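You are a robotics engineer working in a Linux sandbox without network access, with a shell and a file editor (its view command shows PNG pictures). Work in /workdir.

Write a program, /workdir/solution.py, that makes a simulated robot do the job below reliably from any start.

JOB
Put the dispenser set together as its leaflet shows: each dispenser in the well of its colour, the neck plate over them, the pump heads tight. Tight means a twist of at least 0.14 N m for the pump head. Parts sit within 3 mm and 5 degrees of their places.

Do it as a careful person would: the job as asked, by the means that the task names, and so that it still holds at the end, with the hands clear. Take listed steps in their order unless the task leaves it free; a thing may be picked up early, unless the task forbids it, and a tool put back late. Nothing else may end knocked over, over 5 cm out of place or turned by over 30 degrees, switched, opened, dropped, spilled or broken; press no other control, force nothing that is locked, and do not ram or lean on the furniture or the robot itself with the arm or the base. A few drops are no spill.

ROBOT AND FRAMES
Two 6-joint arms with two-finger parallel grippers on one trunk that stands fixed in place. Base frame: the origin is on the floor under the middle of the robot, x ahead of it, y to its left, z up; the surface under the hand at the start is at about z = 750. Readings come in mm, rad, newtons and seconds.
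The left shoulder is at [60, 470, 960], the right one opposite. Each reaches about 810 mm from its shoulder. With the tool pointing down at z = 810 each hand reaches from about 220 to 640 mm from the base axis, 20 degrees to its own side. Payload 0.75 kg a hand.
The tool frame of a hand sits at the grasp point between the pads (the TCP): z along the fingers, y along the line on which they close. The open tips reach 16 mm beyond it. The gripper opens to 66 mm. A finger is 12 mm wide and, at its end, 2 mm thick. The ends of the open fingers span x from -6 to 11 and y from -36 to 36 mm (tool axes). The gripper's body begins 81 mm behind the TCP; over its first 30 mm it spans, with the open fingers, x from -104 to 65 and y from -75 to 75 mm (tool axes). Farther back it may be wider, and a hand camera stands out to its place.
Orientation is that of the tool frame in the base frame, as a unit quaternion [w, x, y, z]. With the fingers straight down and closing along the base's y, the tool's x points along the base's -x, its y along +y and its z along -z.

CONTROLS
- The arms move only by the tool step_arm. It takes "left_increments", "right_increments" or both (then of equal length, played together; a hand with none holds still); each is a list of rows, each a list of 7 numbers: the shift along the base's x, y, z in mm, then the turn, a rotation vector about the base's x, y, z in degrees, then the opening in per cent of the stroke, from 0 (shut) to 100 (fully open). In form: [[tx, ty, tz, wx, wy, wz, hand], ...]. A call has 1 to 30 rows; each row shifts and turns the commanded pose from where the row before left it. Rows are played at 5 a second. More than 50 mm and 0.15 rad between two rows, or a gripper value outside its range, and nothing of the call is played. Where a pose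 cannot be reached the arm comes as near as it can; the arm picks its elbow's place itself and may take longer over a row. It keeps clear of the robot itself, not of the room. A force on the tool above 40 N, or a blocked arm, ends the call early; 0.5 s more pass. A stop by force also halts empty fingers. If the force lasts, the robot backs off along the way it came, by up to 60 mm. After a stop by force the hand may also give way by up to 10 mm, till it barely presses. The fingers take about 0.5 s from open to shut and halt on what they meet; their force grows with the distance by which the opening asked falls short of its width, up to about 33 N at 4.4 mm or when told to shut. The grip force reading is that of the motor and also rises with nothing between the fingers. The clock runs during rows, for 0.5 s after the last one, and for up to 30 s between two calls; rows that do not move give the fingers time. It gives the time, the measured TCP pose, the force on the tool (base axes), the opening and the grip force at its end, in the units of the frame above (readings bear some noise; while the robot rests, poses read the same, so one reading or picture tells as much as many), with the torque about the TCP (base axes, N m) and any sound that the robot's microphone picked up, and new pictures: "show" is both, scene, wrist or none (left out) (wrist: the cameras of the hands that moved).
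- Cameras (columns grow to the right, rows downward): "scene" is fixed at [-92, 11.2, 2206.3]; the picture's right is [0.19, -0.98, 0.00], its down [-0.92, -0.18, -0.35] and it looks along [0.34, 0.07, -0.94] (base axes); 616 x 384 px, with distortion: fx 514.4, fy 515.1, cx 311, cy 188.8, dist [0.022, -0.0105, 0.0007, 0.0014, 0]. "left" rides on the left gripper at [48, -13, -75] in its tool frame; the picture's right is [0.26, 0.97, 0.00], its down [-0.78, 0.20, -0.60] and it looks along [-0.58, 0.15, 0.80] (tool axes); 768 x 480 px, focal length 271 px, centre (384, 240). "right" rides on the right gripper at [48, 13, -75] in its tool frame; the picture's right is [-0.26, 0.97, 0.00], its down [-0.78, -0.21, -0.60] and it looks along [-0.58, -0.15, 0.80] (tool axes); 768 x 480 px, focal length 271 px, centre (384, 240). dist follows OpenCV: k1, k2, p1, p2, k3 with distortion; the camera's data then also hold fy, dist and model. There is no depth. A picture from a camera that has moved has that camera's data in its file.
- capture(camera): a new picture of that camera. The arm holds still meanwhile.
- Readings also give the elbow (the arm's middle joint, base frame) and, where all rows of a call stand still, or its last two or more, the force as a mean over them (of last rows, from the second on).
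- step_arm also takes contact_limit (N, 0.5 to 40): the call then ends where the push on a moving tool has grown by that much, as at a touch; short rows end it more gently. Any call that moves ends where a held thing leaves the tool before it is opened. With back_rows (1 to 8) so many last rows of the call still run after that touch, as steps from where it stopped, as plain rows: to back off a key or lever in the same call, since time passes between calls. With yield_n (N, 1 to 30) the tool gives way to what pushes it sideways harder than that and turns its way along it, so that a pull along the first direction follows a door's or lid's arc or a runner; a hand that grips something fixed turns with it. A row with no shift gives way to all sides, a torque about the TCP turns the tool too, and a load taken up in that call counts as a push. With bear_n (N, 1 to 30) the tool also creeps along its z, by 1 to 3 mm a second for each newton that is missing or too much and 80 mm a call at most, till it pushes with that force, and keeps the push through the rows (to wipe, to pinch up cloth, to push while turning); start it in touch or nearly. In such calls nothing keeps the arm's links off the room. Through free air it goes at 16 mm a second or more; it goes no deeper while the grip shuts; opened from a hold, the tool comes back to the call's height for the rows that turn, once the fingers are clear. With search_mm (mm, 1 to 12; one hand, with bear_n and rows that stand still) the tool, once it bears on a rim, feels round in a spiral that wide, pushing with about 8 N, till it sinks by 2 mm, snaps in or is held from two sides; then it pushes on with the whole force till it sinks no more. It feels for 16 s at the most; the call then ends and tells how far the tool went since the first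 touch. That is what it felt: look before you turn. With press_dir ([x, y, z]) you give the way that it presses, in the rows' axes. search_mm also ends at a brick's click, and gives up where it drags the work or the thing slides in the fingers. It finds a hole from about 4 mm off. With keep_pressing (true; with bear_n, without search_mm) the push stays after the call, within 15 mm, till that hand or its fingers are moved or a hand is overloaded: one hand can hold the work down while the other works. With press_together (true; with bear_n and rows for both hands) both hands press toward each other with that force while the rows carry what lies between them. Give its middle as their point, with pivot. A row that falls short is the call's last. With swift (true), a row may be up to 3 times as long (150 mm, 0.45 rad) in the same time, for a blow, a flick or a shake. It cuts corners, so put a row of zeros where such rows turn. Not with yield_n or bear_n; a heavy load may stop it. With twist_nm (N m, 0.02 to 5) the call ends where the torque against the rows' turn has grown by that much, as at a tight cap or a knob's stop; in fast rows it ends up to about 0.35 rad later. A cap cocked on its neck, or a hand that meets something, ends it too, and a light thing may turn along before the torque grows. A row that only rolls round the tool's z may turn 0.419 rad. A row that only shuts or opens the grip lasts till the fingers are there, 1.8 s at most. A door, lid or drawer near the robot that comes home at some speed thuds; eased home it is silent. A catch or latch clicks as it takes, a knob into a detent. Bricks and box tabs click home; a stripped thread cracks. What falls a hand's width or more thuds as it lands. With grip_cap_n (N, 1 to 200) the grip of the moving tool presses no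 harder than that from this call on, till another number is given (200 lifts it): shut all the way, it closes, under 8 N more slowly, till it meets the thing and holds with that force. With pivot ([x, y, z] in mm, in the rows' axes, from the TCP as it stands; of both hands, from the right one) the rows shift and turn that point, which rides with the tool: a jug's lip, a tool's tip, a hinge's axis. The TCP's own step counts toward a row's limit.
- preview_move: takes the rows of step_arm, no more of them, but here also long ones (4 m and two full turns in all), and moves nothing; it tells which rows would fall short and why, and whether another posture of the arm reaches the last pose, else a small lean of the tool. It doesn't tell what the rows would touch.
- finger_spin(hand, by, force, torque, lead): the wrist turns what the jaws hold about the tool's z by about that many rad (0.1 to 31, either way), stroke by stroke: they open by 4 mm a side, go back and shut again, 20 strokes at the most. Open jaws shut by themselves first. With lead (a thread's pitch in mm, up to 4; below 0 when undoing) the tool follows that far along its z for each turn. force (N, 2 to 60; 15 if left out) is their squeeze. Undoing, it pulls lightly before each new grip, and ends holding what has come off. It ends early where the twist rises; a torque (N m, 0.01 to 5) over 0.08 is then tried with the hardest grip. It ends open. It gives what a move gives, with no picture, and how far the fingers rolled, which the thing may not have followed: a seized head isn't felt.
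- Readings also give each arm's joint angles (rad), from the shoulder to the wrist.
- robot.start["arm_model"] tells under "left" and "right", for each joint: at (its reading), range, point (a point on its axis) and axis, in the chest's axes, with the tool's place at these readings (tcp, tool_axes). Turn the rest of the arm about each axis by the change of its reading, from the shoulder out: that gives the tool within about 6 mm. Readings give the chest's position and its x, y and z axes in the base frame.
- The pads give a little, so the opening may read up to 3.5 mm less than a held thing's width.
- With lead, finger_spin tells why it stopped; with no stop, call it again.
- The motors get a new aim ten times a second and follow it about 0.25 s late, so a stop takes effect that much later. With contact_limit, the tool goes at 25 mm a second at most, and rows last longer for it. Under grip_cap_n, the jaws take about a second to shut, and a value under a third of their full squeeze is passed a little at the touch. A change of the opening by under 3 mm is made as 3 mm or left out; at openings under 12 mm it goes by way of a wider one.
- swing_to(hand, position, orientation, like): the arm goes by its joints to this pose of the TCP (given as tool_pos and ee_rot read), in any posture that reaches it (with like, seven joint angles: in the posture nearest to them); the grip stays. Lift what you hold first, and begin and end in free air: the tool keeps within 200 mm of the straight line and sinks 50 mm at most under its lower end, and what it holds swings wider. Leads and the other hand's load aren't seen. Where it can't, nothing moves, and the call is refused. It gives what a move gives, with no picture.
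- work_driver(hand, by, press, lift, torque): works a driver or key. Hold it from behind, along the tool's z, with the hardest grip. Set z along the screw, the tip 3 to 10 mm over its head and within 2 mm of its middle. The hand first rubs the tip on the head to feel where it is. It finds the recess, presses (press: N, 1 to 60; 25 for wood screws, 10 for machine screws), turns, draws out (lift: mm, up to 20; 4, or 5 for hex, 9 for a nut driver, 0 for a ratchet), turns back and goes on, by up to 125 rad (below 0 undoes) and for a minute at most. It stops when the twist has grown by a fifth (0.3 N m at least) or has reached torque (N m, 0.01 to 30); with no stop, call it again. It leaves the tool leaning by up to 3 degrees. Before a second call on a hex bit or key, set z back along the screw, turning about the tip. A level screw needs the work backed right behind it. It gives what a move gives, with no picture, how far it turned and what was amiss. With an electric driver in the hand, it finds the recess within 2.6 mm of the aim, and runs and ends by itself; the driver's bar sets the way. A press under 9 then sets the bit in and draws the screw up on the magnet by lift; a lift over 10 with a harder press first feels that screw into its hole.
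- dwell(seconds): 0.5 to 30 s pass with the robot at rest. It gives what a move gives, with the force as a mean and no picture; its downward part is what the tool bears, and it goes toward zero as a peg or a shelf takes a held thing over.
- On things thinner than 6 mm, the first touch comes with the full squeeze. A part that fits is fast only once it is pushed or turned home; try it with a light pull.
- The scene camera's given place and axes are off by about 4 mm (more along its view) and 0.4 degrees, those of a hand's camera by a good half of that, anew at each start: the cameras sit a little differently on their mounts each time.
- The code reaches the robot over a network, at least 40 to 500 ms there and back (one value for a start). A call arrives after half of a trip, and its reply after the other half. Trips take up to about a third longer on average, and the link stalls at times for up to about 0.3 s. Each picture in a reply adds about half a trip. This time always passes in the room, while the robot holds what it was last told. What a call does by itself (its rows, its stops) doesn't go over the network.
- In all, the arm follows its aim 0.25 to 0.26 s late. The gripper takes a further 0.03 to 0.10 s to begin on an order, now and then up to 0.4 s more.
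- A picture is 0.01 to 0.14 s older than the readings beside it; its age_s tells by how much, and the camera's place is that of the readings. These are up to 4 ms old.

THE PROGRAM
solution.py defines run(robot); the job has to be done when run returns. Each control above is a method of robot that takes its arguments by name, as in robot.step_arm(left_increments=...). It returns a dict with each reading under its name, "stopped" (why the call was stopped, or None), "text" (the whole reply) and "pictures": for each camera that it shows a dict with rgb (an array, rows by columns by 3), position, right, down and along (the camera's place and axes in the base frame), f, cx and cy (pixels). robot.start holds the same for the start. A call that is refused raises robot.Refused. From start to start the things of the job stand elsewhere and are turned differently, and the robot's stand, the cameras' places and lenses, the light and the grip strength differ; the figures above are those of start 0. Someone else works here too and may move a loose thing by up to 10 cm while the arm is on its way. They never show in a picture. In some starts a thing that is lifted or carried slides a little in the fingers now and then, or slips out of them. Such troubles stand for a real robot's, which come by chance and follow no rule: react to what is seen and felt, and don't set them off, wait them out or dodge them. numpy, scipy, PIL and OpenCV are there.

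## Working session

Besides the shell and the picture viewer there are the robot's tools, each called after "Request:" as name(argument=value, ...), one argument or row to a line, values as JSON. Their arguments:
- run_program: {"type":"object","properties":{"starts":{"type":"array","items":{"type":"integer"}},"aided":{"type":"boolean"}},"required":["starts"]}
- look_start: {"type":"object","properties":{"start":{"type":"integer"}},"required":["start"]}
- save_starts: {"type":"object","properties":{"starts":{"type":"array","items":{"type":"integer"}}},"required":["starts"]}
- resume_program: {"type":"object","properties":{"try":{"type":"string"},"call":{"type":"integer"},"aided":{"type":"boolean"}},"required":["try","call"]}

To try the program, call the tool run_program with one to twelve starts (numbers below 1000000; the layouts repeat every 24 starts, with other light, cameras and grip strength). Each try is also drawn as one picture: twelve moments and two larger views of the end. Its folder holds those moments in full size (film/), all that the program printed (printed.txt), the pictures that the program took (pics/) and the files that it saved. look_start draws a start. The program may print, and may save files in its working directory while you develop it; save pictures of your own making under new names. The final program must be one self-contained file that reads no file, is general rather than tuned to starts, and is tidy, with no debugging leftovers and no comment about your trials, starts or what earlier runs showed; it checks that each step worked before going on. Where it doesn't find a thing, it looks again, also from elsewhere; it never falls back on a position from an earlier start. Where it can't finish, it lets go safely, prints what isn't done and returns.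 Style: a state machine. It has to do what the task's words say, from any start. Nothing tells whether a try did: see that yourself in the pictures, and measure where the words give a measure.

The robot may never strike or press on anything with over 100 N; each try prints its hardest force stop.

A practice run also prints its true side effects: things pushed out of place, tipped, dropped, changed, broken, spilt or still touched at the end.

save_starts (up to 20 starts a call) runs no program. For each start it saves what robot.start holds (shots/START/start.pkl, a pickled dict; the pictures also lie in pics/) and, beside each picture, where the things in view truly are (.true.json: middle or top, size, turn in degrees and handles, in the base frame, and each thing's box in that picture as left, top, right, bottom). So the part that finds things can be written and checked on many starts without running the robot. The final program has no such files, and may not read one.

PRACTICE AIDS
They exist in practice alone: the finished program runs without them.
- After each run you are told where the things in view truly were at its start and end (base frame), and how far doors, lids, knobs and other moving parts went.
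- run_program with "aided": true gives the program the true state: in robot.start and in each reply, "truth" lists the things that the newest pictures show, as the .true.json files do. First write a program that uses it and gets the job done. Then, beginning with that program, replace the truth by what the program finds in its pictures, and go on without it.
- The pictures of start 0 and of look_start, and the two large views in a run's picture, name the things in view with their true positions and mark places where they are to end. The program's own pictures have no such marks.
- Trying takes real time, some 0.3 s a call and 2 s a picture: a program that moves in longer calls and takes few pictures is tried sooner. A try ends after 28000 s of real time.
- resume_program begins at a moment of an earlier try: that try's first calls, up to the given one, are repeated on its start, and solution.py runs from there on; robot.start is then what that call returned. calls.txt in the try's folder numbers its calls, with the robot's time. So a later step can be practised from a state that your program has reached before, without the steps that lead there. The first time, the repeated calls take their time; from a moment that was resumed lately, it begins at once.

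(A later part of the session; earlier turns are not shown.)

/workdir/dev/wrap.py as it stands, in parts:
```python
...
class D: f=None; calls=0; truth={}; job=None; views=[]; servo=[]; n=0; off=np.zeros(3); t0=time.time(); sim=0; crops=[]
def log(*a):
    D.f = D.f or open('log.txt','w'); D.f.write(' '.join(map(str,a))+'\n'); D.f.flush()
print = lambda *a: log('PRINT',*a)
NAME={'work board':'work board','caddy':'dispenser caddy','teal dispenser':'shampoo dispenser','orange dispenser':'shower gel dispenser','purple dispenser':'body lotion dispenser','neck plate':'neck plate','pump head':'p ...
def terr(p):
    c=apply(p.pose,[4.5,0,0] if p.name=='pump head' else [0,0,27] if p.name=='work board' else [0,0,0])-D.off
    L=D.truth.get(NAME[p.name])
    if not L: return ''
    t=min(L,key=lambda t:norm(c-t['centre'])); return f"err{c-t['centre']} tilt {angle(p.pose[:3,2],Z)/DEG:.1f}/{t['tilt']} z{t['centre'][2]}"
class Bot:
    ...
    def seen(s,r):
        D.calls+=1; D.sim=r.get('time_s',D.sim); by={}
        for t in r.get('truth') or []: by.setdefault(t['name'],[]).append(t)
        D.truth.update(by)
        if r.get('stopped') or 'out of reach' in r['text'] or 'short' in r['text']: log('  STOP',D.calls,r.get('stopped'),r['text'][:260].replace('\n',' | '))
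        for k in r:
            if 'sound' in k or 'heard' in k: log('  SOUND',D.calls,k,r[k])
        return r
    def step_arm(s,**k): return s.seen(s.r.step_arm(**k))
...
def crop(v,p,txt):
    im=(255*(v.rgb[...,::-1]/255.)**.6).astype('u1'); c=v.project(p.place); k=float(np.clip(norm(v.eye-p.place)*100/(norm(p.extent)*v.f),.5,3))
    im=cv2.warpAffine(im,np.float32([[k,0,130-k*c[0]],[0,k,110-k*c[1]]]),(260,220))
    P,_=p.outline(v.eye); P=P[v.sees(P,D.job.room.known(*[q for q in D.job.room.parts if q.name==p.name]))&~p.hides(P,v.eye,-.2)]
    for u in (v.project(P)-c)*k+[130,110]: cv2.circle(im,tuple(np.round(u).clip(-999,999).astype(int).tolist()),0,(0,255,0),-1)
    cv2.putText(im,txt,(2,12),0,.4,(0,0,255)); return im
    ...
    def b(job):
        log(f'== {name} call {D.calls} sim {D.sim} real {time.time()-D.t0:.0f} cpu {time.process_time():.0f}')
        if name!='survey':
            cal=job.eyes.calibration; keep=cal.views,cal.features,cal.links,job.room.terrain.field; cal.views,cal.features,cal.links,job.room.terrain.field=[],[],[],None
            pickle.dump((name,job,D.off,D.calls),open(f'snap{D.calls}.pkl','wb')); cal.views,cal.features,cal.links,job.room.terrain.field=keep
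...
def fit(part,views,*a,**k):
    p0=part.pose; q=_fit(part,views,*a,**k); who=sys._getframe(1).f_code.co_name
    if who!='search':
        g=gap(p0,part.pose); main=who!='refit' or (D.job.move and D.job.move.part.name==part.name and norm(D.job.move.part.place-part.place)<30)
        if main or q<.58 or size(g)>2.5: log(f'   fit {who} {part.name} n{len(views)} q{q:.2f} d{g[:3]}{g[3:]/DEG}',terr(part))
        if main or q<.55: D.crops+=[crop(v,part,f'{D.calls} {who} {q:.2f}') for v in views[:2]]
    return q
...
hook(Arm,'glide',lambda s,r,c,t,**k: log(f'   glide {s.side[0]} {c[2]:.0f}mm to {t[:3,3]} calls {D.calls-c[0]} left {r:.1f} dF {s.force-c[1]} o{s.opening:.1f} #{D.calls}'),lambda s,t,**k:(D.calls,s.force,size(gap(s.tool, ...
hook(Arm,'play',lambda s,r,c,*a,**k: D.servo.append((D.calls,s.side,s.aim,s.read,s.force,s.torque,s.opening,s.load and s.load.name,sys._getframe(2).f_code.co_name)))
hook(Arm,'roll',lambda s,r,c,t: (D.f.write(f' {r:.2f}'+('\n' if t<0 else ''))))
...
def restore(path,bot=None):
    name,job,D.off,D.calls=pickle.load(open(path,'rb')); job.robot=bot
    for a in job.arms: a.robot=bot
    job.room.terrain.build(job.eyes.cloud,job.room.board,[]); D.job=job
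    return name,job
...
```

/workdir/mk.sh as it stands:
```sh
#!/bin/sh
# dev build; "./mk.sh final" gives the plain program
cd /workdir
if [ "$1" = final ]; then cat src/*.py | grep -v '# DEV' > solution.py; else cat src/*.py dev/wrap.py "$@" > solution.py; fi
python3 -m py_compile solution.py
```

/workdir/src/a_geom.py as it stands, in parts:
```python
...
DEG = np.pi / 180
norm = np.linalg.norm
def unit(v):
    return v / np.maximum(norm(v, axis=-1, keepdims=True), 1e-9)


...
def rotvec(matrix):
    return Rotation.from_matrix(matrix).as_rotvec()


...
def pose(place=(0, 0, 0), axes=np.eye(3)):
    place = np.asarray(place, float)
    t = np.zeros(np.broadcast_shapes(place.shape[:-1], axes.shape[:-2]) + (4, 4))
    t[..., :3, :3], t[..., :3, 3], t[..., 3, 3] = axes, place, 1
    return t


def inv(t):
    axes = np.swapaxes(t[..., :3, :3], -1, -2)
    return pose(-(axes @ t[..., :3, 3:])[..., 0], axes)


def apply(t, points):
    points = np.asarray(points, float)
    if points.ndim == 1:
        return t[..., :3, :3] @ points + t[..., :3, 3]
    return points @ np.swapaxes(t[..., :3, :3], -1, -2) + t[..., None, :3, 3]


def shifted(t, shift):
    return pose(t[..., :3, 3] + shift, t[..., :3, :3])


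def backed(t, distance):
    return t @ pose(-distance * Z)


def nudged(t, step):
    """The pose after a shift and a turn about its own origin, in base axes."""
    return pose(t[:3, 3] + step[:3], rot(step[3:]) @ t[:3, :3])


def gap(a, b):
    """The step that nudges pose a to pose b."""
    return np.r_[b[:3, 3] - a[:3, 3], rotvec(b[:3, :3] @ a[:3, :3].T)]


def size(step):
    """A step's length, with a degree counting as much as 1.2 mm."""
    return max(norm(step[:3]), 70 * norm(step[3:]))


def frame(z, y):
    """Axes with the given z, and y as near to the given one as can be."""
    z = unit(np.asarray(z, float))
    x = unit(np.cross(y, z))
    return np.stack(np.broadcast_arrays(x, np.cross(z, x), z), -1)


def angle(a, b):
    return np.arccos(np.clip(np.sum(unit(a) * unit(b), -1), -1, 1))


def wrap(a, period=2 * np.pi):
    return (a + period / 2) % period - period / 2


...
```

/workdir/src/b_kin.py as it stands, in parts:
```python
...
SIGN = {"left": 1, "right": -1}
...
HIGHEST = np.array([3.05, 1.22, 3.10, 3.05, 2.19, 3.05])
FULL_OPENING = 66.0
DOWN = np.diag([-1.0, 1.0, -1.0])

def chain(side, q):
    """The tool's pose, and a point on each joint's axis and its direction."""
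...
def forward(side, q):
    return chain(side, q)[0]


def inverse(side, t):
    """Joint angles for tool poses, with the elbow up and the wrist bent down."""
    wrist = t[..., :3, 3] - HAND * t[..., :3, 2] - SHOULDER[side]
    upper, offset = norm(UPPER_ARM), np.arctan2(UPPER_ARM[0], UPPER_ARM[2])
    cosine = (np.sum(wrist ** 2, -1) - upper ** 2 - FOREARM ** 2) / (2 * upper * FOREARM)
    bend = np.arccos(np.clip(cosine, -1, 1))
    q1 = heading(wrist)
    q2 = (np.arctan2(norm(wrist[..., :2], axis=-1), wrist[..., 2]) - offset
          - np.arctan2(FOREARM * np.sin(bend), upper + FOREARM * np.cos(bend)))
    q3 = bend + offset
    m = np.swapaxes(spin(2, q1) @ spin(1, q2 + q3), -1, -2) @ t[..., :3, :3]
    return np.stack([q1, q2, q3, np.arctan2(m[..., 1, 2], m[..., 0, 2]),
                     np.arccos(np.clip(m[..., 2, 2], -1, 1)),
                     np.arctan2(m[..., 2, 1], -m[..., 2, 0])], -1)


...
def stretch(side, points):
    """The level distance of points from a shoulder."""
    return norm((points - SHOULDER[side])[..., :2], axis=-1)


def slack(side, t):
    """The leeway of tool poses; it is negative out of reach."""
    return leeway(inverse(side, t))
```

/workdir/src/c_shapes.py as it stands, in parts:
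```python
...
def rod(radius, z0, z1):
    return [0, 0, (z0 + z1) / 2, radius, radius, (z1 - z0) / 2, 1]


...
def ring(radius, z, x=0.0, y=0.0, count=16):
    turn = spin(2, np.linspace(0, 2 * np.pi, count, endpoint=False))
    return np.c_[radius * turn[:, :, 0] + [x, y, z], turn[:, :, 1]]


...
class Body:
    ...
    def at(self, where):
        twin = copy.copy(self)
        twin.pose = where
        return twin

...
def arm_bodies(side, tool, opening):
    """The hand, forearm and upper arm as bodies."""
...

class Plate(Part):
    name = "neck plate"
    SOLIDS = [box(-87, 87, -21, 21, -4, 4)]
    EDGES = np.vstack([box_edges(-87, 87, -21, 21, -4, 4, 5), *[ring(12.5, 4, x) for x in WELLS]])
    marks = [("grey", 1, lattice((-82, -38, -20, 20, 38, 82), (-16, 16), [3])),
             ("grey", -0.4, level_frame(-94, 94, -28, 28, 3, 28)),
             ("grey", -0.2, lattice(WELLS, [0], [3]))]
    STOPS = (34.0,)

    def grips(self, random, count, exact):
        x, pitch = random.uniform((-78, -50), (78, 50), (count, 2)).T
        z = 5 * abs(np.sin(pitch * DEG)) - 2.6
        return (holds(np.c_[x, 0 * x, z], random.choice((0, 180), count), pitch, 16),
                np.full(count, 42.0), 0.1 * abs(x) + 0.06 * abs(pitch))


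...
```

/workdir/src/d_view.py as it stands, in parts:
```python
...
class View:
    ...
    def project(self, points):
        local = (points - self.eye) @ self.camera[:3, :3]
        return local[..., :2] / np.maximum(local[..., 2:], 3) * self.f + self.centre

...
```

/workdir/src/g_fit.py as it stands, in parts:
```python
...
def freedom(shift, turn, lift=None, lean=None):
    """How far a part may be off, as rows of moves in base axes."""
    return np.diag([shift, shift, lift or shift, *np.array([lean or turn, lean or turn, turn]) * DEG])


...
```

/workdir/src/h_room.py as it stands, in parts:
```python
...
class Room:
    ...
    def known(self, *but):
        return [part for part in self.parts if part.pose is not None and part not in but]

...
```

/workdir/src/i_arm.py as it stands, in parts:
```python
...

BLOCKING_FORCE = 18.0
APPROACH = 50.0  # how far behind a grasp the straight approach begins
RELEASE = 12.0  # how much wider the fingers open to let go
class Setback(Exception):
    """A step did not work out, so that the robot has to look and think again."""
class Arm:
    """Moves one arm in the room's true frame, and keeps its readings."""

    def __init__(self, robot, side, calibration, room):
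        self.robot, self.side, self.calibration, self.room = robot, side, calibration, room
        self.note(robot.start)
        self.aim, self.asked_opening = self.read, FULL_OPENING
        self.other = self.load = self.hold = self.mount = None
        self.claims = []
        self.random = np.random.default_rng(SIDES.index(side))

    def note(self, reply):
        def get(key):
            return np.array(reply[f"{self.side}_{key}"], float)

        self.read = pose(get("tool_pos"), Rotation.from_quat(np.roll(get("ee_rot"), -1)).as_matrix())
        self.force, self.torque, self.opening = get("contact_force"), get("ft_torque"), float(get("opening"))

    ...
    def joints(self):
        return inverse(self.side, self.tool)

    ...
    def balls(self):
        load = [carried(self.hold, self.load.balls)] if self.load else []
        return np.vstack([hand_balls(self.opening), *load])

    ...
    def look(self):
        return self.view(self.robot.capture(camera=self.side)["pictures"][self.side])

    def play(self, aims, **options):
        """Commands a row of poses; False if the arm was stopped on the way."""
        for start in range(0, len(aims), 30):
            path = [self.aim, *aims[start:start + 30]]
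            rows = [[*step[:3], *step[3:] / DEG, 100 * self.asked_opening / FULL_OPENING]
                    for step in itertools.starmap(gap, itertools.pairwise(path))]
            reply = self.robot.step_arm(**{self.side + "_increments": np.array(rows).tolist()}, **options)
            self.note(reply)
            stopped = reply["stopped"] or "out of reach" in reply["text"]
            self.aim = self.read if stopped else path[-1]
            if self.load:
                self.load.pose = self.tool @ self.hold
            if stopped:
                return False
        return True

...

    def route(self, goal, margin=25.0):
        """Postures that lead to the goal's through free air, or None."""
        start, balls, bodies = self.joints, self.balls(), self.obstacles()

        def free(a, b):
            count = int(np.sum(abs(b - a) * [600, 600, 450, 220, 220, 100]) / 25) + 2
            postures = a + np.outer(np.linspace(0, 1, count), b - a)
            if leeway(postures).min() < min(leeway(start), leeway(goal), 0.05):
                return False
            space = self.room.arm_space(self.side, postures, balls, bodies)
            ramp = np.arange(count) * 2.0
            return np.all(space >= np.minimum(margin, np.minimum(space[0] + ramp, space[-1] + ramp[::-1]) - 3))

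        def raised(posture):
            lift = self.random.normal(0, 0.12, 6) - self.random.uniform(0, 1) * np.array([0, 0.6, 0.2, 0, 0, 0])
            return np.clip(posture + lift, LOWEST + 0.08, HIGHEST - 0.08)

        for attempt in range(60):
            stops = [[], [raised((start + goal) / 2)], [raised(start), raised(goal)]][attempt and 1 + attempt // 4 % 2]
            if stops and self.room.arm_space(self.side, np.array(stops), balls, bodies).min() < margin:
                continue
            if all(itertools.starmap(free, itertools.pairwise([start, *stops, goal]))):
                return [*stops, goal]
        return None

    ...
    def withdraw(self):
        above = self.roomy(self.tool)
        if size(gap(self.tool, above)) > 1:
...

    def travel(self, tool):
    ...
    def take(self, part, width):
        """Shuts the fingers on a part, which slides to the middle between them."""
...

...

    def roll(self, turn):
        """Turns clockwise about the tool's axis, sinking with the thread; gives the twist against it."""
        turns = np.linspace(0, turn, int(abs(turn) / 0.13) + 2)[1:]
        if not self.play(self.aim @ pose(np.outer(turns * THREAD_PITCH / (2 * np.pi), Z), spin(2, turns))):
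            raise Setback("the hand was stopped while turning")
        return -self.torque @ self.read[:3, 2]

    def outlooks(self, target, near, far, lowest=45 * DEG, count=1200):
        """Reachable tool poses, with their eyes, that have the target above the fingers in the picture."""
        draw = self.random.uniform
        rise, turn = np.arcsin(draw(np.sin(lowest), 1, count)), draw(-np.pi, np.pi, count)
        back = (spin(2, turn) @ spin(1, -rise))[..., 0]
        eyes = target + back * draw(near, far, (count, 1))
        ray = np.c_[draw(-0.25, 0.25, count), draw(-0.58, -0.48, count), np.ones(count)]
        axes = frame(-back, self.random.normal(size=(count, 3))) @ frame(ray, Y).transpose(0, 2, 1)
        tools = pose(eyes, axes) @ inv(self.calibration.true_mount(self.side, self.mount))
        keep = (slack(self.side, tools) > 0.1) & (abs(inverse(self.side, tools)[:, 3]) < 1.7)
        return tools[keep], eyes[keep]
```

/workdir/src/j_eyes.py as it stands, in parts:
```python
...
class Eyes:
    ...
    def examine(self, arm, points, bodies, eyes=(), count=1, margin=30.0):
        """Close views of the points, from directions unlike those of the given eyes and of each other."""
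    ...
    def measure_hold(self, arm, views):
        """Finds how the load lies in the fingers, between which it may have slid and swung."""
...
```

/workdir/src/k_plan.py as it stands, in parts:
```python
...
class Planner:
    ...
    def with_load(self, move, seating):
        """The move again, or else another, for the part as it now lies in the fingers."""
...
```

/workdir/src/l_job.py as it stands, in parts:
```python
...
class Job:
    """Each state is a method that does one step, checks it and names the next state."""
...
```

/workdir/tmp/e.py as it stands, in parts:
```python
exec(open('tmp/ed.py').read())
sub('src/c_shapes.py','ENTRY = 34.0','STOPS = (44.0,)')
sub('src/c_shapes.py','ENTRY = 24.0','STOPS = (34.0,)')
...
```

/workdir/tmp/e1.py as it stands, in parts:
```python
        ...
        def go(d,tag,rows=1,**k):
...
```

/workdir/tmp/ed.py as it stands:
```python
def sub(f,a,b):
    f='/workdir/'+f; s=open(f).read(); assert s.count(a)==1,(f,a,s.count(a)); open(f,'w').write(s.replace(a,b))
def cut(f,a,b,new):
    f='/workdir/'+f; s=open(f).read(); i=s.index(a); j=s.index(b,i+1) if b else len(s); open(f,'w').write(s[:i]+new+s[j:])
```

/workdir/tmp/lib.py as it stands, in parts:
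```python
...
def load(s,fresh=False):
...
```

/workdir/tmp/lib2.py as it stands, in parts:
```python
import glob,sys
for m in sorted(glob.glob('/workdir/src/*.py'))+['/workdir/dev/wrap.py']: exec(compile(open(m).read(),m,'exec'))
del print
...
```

```bash
cd /workdir && cp -r src bak/src2 && cat > tmp/p.py <<'EOF'
exec(open('tmp/ed.py').read())
f='src/i_arm.py'
sub(f,"BLOCKING_FORCE = 18.0\n","BLOCKED = 8.0  # how far the aim may run on while the hand stands\n")
sub(f,"""        self.aim, self.asked_opening = self.read, FULL_OPENING
""","""        self.lead, self.asked_opening = np.zeros(6), FULL_OPENING
""")
sub(f,'''    """Moves one arm in the room's true frame, and keeps its readings."""
''','''    """Moves one arm in the room's true frame, and keeps its readings.

    A joint sticks till its aim leads it by its friction; lead tells, from -1
    to 1, how much of that dead band each joint's aim has taken up.
    """
''')
sub(f,"""        self.read = pose(get("tool_pos"), Rotation.from_quat(np.roll(get("ee_rot"), -1)).as_matrix())
""","""        joints = np.delete(get("joint angles"), 2)
        joints[[0, 3, 5]] *= -SIGN[self.side]
        self.read = pose(get("tool_pos"), forward(self.side, joints)[:3, :3])
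""")
cut(f,"    def play(self","    def route(",'''    def play(self, changes):
        """Plays rows that change the joints' aims, each counted from now."""
        before = inverse(self.side, self.read)
        aim = before + (self.lead - SAG) * friction(self.side, before)
        rows = [[*step[:3], *step[3:] / DEG, 100 * self.asked_opening / FULL_OPENING]
                for step in itertools.starmap(gap, itertools.pairwise(forward(self.side, [aim, *(aim + changes)])))]
        for start in range(0, len(rows), 30):
            reply = self.robot.step_arm(**{self.side + "_increments": np.array(rows[start:start + 30]).tolist()})
            self.note(reply)
            if self.load:
                self.load.pose = self.tool @ self.hold
            if reply["stopped"]:
                self.lead = SAG.clip(0, 1)
                raise Setback(f"the {self.side} arm was stopped: {reply['stopped']}")
        moved = inverse(self.side, self.read) - before
        self.lead = np.where(moved * np.sign(changes[-1]) > 0.012, np.sign(moved),
                             np.clip(self.lead + (changes[-1] - moved) / friction(self.side, before), -1, 1))

    def grip(self, opening):
        self.asked_opening = min(opening, FULL_OPENING)
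        self.play(np.zeros((3, 6)))

    def take_up(self, change):
        """Most of the dead band that the joints' aims have to cross to make a change."""
        band = friction(self.side, self.joints)
        return 0.8 * band * (np.sign(change) - self.lead) * np.clip(abs(change) / 0.004 - 0.5, 0, 1)

    def way_to(self, tool):
        """The joints' change to a pose nearby; the sticky shoulder is not reversed for a trifle."""
        change = inverse(self.side, tool) - self.joints
        if abs(change[1]) < 0.01 and np.sign(change[1]) * self.lead[1] < 0.5:
            weights = np.array([1, 1, 0.5, 70, 70, 70])
            rates = jacobian(self.side, self.joints) * [1, 0, 1, 1, 1, 1]
            change = np.linalg.lstsq(weights[:, None] * rates, weights * gap(self.tool, tool), rcond=0.01)[0]
        return change

    def glide(self, tool, stride=15.0, tolerance=1.2):
        """Goes straight to a pose, making up for the soft joints; gives what is left to go.

        It ends early where something is in the way, and never stays pressing on that.
        """
        if slack(self.side, tool) < -0.03:
            raise Setback("a pose is out of reach")
        start, way, strain = self.tool, gap(self.tool, tool), np.zeros(6)
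        count = int(size(way) / stride) + 1
        for done in range(count + 6):
            if size(gap(self.tool, tool)) < tolerance:
                break
            change = self.way_to(nudged(start, way * min((done + 1) / count, 1))) * (1 if done < count else 0.7)
            before, rates = self.joints, jacobian(self.side, self.joints)
            asked = rates @ change
            rows = int(size(asked) / 7) + 1
            self.play(self.take_up(change) + np.outer(np.arange(1, rows + 1) / rows, change))
            missed = change - (self.joints - before)
            strain = missed + strain * (rates[:3] @ missed @ unit(asked[:3]) > 0.5 * norm(asked[:3]))
            if rates[:3] @ strain @ unit(asked[:3]) > BLOCKED:
                break
        left = size(gap(self.tool, tool))
        if left > tolerance and abs(strain).max() > 0.005:
            self.play(-strain[None])
        return left

    def follow(self, postures):
        """Swings through free air, straight in the joints from each posture to the next."""
        pace = 0.6 if self.load else 1.0
        for posture in postures:
            start = self.joints
            change = posture - start
            bands = friction(self.side, start), friction(self.side, posture)
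            change += (np.clip(change / 0.01, -0.8, 0.8) - SAG) * bands[1] - (self.lead - SAG) * bands[0]
            for count in itertools.count(2):
                shares = (1 - np.cos(np.linspace(0, np.pi, count + 1))) / 2
                path = forward(self.side, start + np.outer(shares, change))
                turns = rotvec(path[1:, :3, :3] @ path[:-1, :3, :3].transpose(0, 2, 1))
                if (norm(np.diff(path[:, :3, 3], axis=0), axis=1).max() < 45 * pace
                        and norm(turns, axis=1).max() < 0.14
                        and np.diff(shares).max() * abs(change).max() < 0.2):
                    break
            self.play(np.outer([*shares[1:], 1], change))
            if norm(gap(self.tool, forward(self.side, posture))[:3]) > 25:
                raise Setback("the arm did not get to the end of its way")

''')
cut(f,"    def roll(","    def outlooks(",'''    def roll(self, turn):
        """Turns clockwise about the tool's axis; gives the twist against it."""
        self.play(np.outer(np.linspace(0, turn, int(abs(turn) / 0.13) + 2)[1:], np.eye(6)[5]))
        return -self.torque @ self.read[:3, 2]

''')
f='src/b_kin.py'
sub(f,'''def inverse(side, t):''','''def jacobian(side, q):
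    """How the tool shifts and turns with each joint."""
    tool, points, axes = chain(side, q)
    return np.c_[np.cross(axes, tool[:3, 3] - points), axes].T


def friction(side, q):
    """How far each joint's aim leads it while it moves."""
    return np.array([2.3, 0.032 * stretch(side, backed(forward(side, q), 110)[:3, 3]), 5.5, 3, 2.7, 2]).clip(2) / 1000


def inverse(side, t):''')
sub(f,"FULL_OPENING = 66.0\n","SAG = np.array([0, 1.3, 1.6, 0, 0, 0])  # how far the joints hang below their aims, in units of their friction\nFULL_OPENING = 66.0\n")
f='dev/wrap.py'
sub(f,"D.job.move.part.name==part.name and norm","D.job.move.part.name==part.name and D.job.move.part.pose is not None and norm")
sub(f,"r['text'][:260].replace('\\n',' | '))","' | '.join(l for l in r['text'].split('\\n') if not l.startswith(('left_','right_','chest','time')))[:400])")
sub(f,"""if r.get('stopped') or 'out of reach' in r['text'] or 'short' in r['text']: log""","""if r.get('stopped') or any(not l.startswith(('left_','right_','chest','time','taken')) for l in r['text'].strip().split('\\n')): log""")
sub(f,"(D.calls,s.side,s.aim,s.read,","(D.calls,s.side,(a[0][-1],s.lead),s.read,")
EOF
python3 tmp/p.py && python3 -c "
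import pickle
s=pickle.load(open('shots/1/start.pkl','rb')); print(s['text'][-300:])"
```

```text
.0, -0.6]
right_ft_torque: [0.01, -0.03, -0.03]
right_opening: 66.0
right_gripper_force: 0.1
right_joint angles: [0.969, 0.595, 0.0, 0.817, 0.0, 1.749, 0.965]
right_elbow: [183.0, -290.9, 1174.9]
chest position: [0.1, 0.1, 960.1]
chest axes: [[1.0, -0.0002, 0.0], [0.0002, 1.0, 0.0], [0.0, 0.0, 1.0]]
```

```bash
cd /workdir && cat > tmp/p.py <<'EOF'
exec(open('tmp/ed.py').read())
sub('dev/wrap.py',"    for a in job.arms: a.robot=bot\n","    for a in job.arms: a.robot=bot; a.__dict__.setdefault('lead',np.eye(6)[1])\n")
sub('src/c_shapes.py',"class Plate(Part):",'''class Neck(Part):
    """The top of a bottle, in the bottle's frame."""

    name = "neck"
    SOLIDS = [rod(10.5, 41, 56)]
    EDGES = np.vstack([ring(10.5, 56, count=24), ring(7.8, 56)])


class Plate(Part):''')
sub('dev/wrap.py',"L=D.truth.get(NAME[p.name])","L=D.truth.get(NAME.get(p.name))")
sub('dev/wrap.py',"""c=v.project(p.place); k=float(np.clip(norm(v.eye-p.place)*100/(norm(p.extent)*v.f),.5,3))""","""c=v.project(p.place); k=float(np.clip(norm(v.eye-p.place)*100/(norm(p.extent)*v.f),.5,3))
    if p.name=='neck': c=v.project(apply(p.pose,58*Z)); k=norm(v.eye-apply(p.pose,58*Z))*4/v.f""")
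EOF
python3 tmp/p.py; cat > tmp/e2.py <<'EOF'
def place(self):
        room, eyes, arm, part = self.room, self.eyes, self.move.arm, self.move.part
        arm.glide(shifted(arm.tool, 40 * Z), tolerance=6)
        arm.withdraw()
        eyes.measure_hold(arm, [arm.look()])
        move = self.planner.with_load(self.move, True)
        bottle=min(room.bottles,key=lambda b:norm(b.place-move.goal[:3,3]))
        neck=Neck().at(bottle.pose)
        def tool(rise,off=np.zeros(3)):
            return pose(apply(neck.pose,56*Z)+(rise-15)*Z+off,frame(Z,move.goal[:3,1])) @ inv(arm.hold)
        arm.travel(tool(76))
        arm.glide(tool(76), tolerance=2.5)
        arm.claims = [tool(0), backed(tool(0), APPROACH)]
        own = arm.look()
        sights = apply(shifted(move.goal, 20 * Z), part.balls[part.balls[:,2]>-15][::6, :3])
        watched = eyes.examine(arm.other, sights, room.known(part)+arm_bodies(arm.side,tool(16),28), [own.eye], margin=45)
        def meas(views=None):
            views=views or [arm.look(),arm.other.look()]
            eyes.measure_hold(arm, views)
            fit(neck,views,room.known(bottle),freedom(1.5,.2,.7))
            log('      mouth-neck',apply(part.pose,5.5*Z)-apply(neck.pose,56*Z),'neck',apply(neck.pose,56*Z))
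        def truth(tag):
            arm.other.look(); t=min(D.truth['pump head'],key=lambda t:norm(part.place-t['centre'])); log('   >>',tag,t['centre'],t['tilt']); return t['centre'][2]
        meas([own,*watched]); arm.glide(tool(68)); meas(); arm.glide(tool(64)); 
        y=unit(arm.tool[:3,1]*[1,1,0]); x=np.cross(y,Z); log('x',x*10,'y',y*10)
        for ox,oy in ((0,0),(0,0),(1,0),(0,1),(-1,0),(0,-1),(2,0),(0,2.5),(-2,0),(-2,-2),(3,1),(-3,0)):
            log('--- trial',ox,oy); off=ox*x+oy*y
            arm.glide(tool(24),tolerance=3); meas(); arm.glide(tool(15,off),stride=6,tolerance=.9); 
            left=arm.glide(tool(4,off),stride=5,tolerance=1.5)
            d=apply(part.pose,5.5*Z)-apply(neck.pose,56*Z); log('   >> held',np.array([d@x,d@y,d[2]]),round(angle(part.pose[:3,2],Z)/DEG,1))
            arm.grip(34); T=arm.tool; arm.load=None; z=truth('opened')
            for amp in (5,6):
                if z>866:
                    for s in (amp,-amp,0): arm.glide(shifted(T,s*y),tolerance=1.5)
                    z=truth('wiggled')
            part.pose=pose(np.r_[part.place[:2],z+.5],part.pose[:3,:3])
            arm.glide(shifted(T,(z+.5-(T@arm.hold)[2,3])*Z),tolerance=2)
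            arm.take(part,28.8); meas()
hook_place=place
Job.place=place
EOF
./mk.sh tmp/e2.py; echo /workdir/runs/023_start29/snap632.pkl > tmp/RESUME
```

```text
(no output)
```

Request:
resume_program(
  try="runs/023_start29",
  call=632,
  aided=true,
)

```text
start 29: the program ran to its end; ended at 3491 s after 1207 calls; force stops 0; side effects: none; picture: runs/026_start29/film.png
truly, at the start (base frame, mm): dispenser caddy middle [387.0, -34.0, 779.0], turned -103.0 degrees; shampoo dispenser middle [307.0, 115.0, 814.0], turned 89.0 degrees; shower gel dispenser middle [435.0, 108.0, 814.0], turned -132.0 degrees; body lotion dispenser middle [413.0, 207.0, 814.0], turned 162.0 degrees; neck plate middle [242.0, 18.0, 762.0], turned -90.0 degrees; pump head middle [285.0, -96.0, 770.0], turned -3.0 degrees; pump head middle [283.0, 14.0, 769.0], turned -5.0 degrees; pump head middle [436.0, -260.0, 767.0], turned 40.0 degrees; work board middle [352.0, 0.0, 785.0], turned -90.0 degrees; white box middle [612.0, -150.0, 825.0], turned -93.0 degrees; blue towel middle [337.0, -412.0, 771.0], its own corners [[343.0, -367.0, 753.0], [411.0, -479.0, 753.0], [342.0, -530.0, 758.0], [234.0, -327.0, 754.0]], 29% lying open
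truly, at the end (base frame, mm): dispenser caddy middle [387.0, -35.0, 779.0], turned -102.0 degrees; shampoo dispenser middle [409.0, 110.0, 814.0], turned 82.0 degrees; shower gel dispenser middle [463.0, 105.0, 814.0], turned 168.0 degrees; body lotion dispenser middle [375.0, -92.0, 822.0], turned -12.0 degrees; neck plate middle [465.0, 105.0, 850.0], turned -6.0 degrees; pump head middle [405.0, 113.0, 849.0], turned -125.0 degrees; pump head middle [461.0, 109.0, 855.0], turned -148.0 degrees; pump head middle [436.0, -261.0, 767.0], turned 49.0 degrees; work board middle [353.0, -1.0, 785.0], turned -90.0 degrees; blue towel middle [337.0, -412.0, 771.0], its own corners [[343.0, -367.0, 753.0], [411.0, -479.0, 753.0], [342.0, -530.0, 758.0], [234.0, -327.0, 754.0]], 29% lying open; yellow t-shirt middle [323.0, 574.0, 784.0], its own corners (two of the hem, then the upper outer ends) [[227.0, 542.0, 753.0], [319.0, 539.0, 751.0], [392.0, 502.0, 754.0], [289.0, 669.0, 751.0]], the middle of its top edge [418.0, 614.0, 761.0], 23% lying open; dispenser set leaflet middle [535.0, 485.0, 883.0], turned -90.0 degrees; white box middle [612.0, -150.0, 825.0], turned -93.0 degrees
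```

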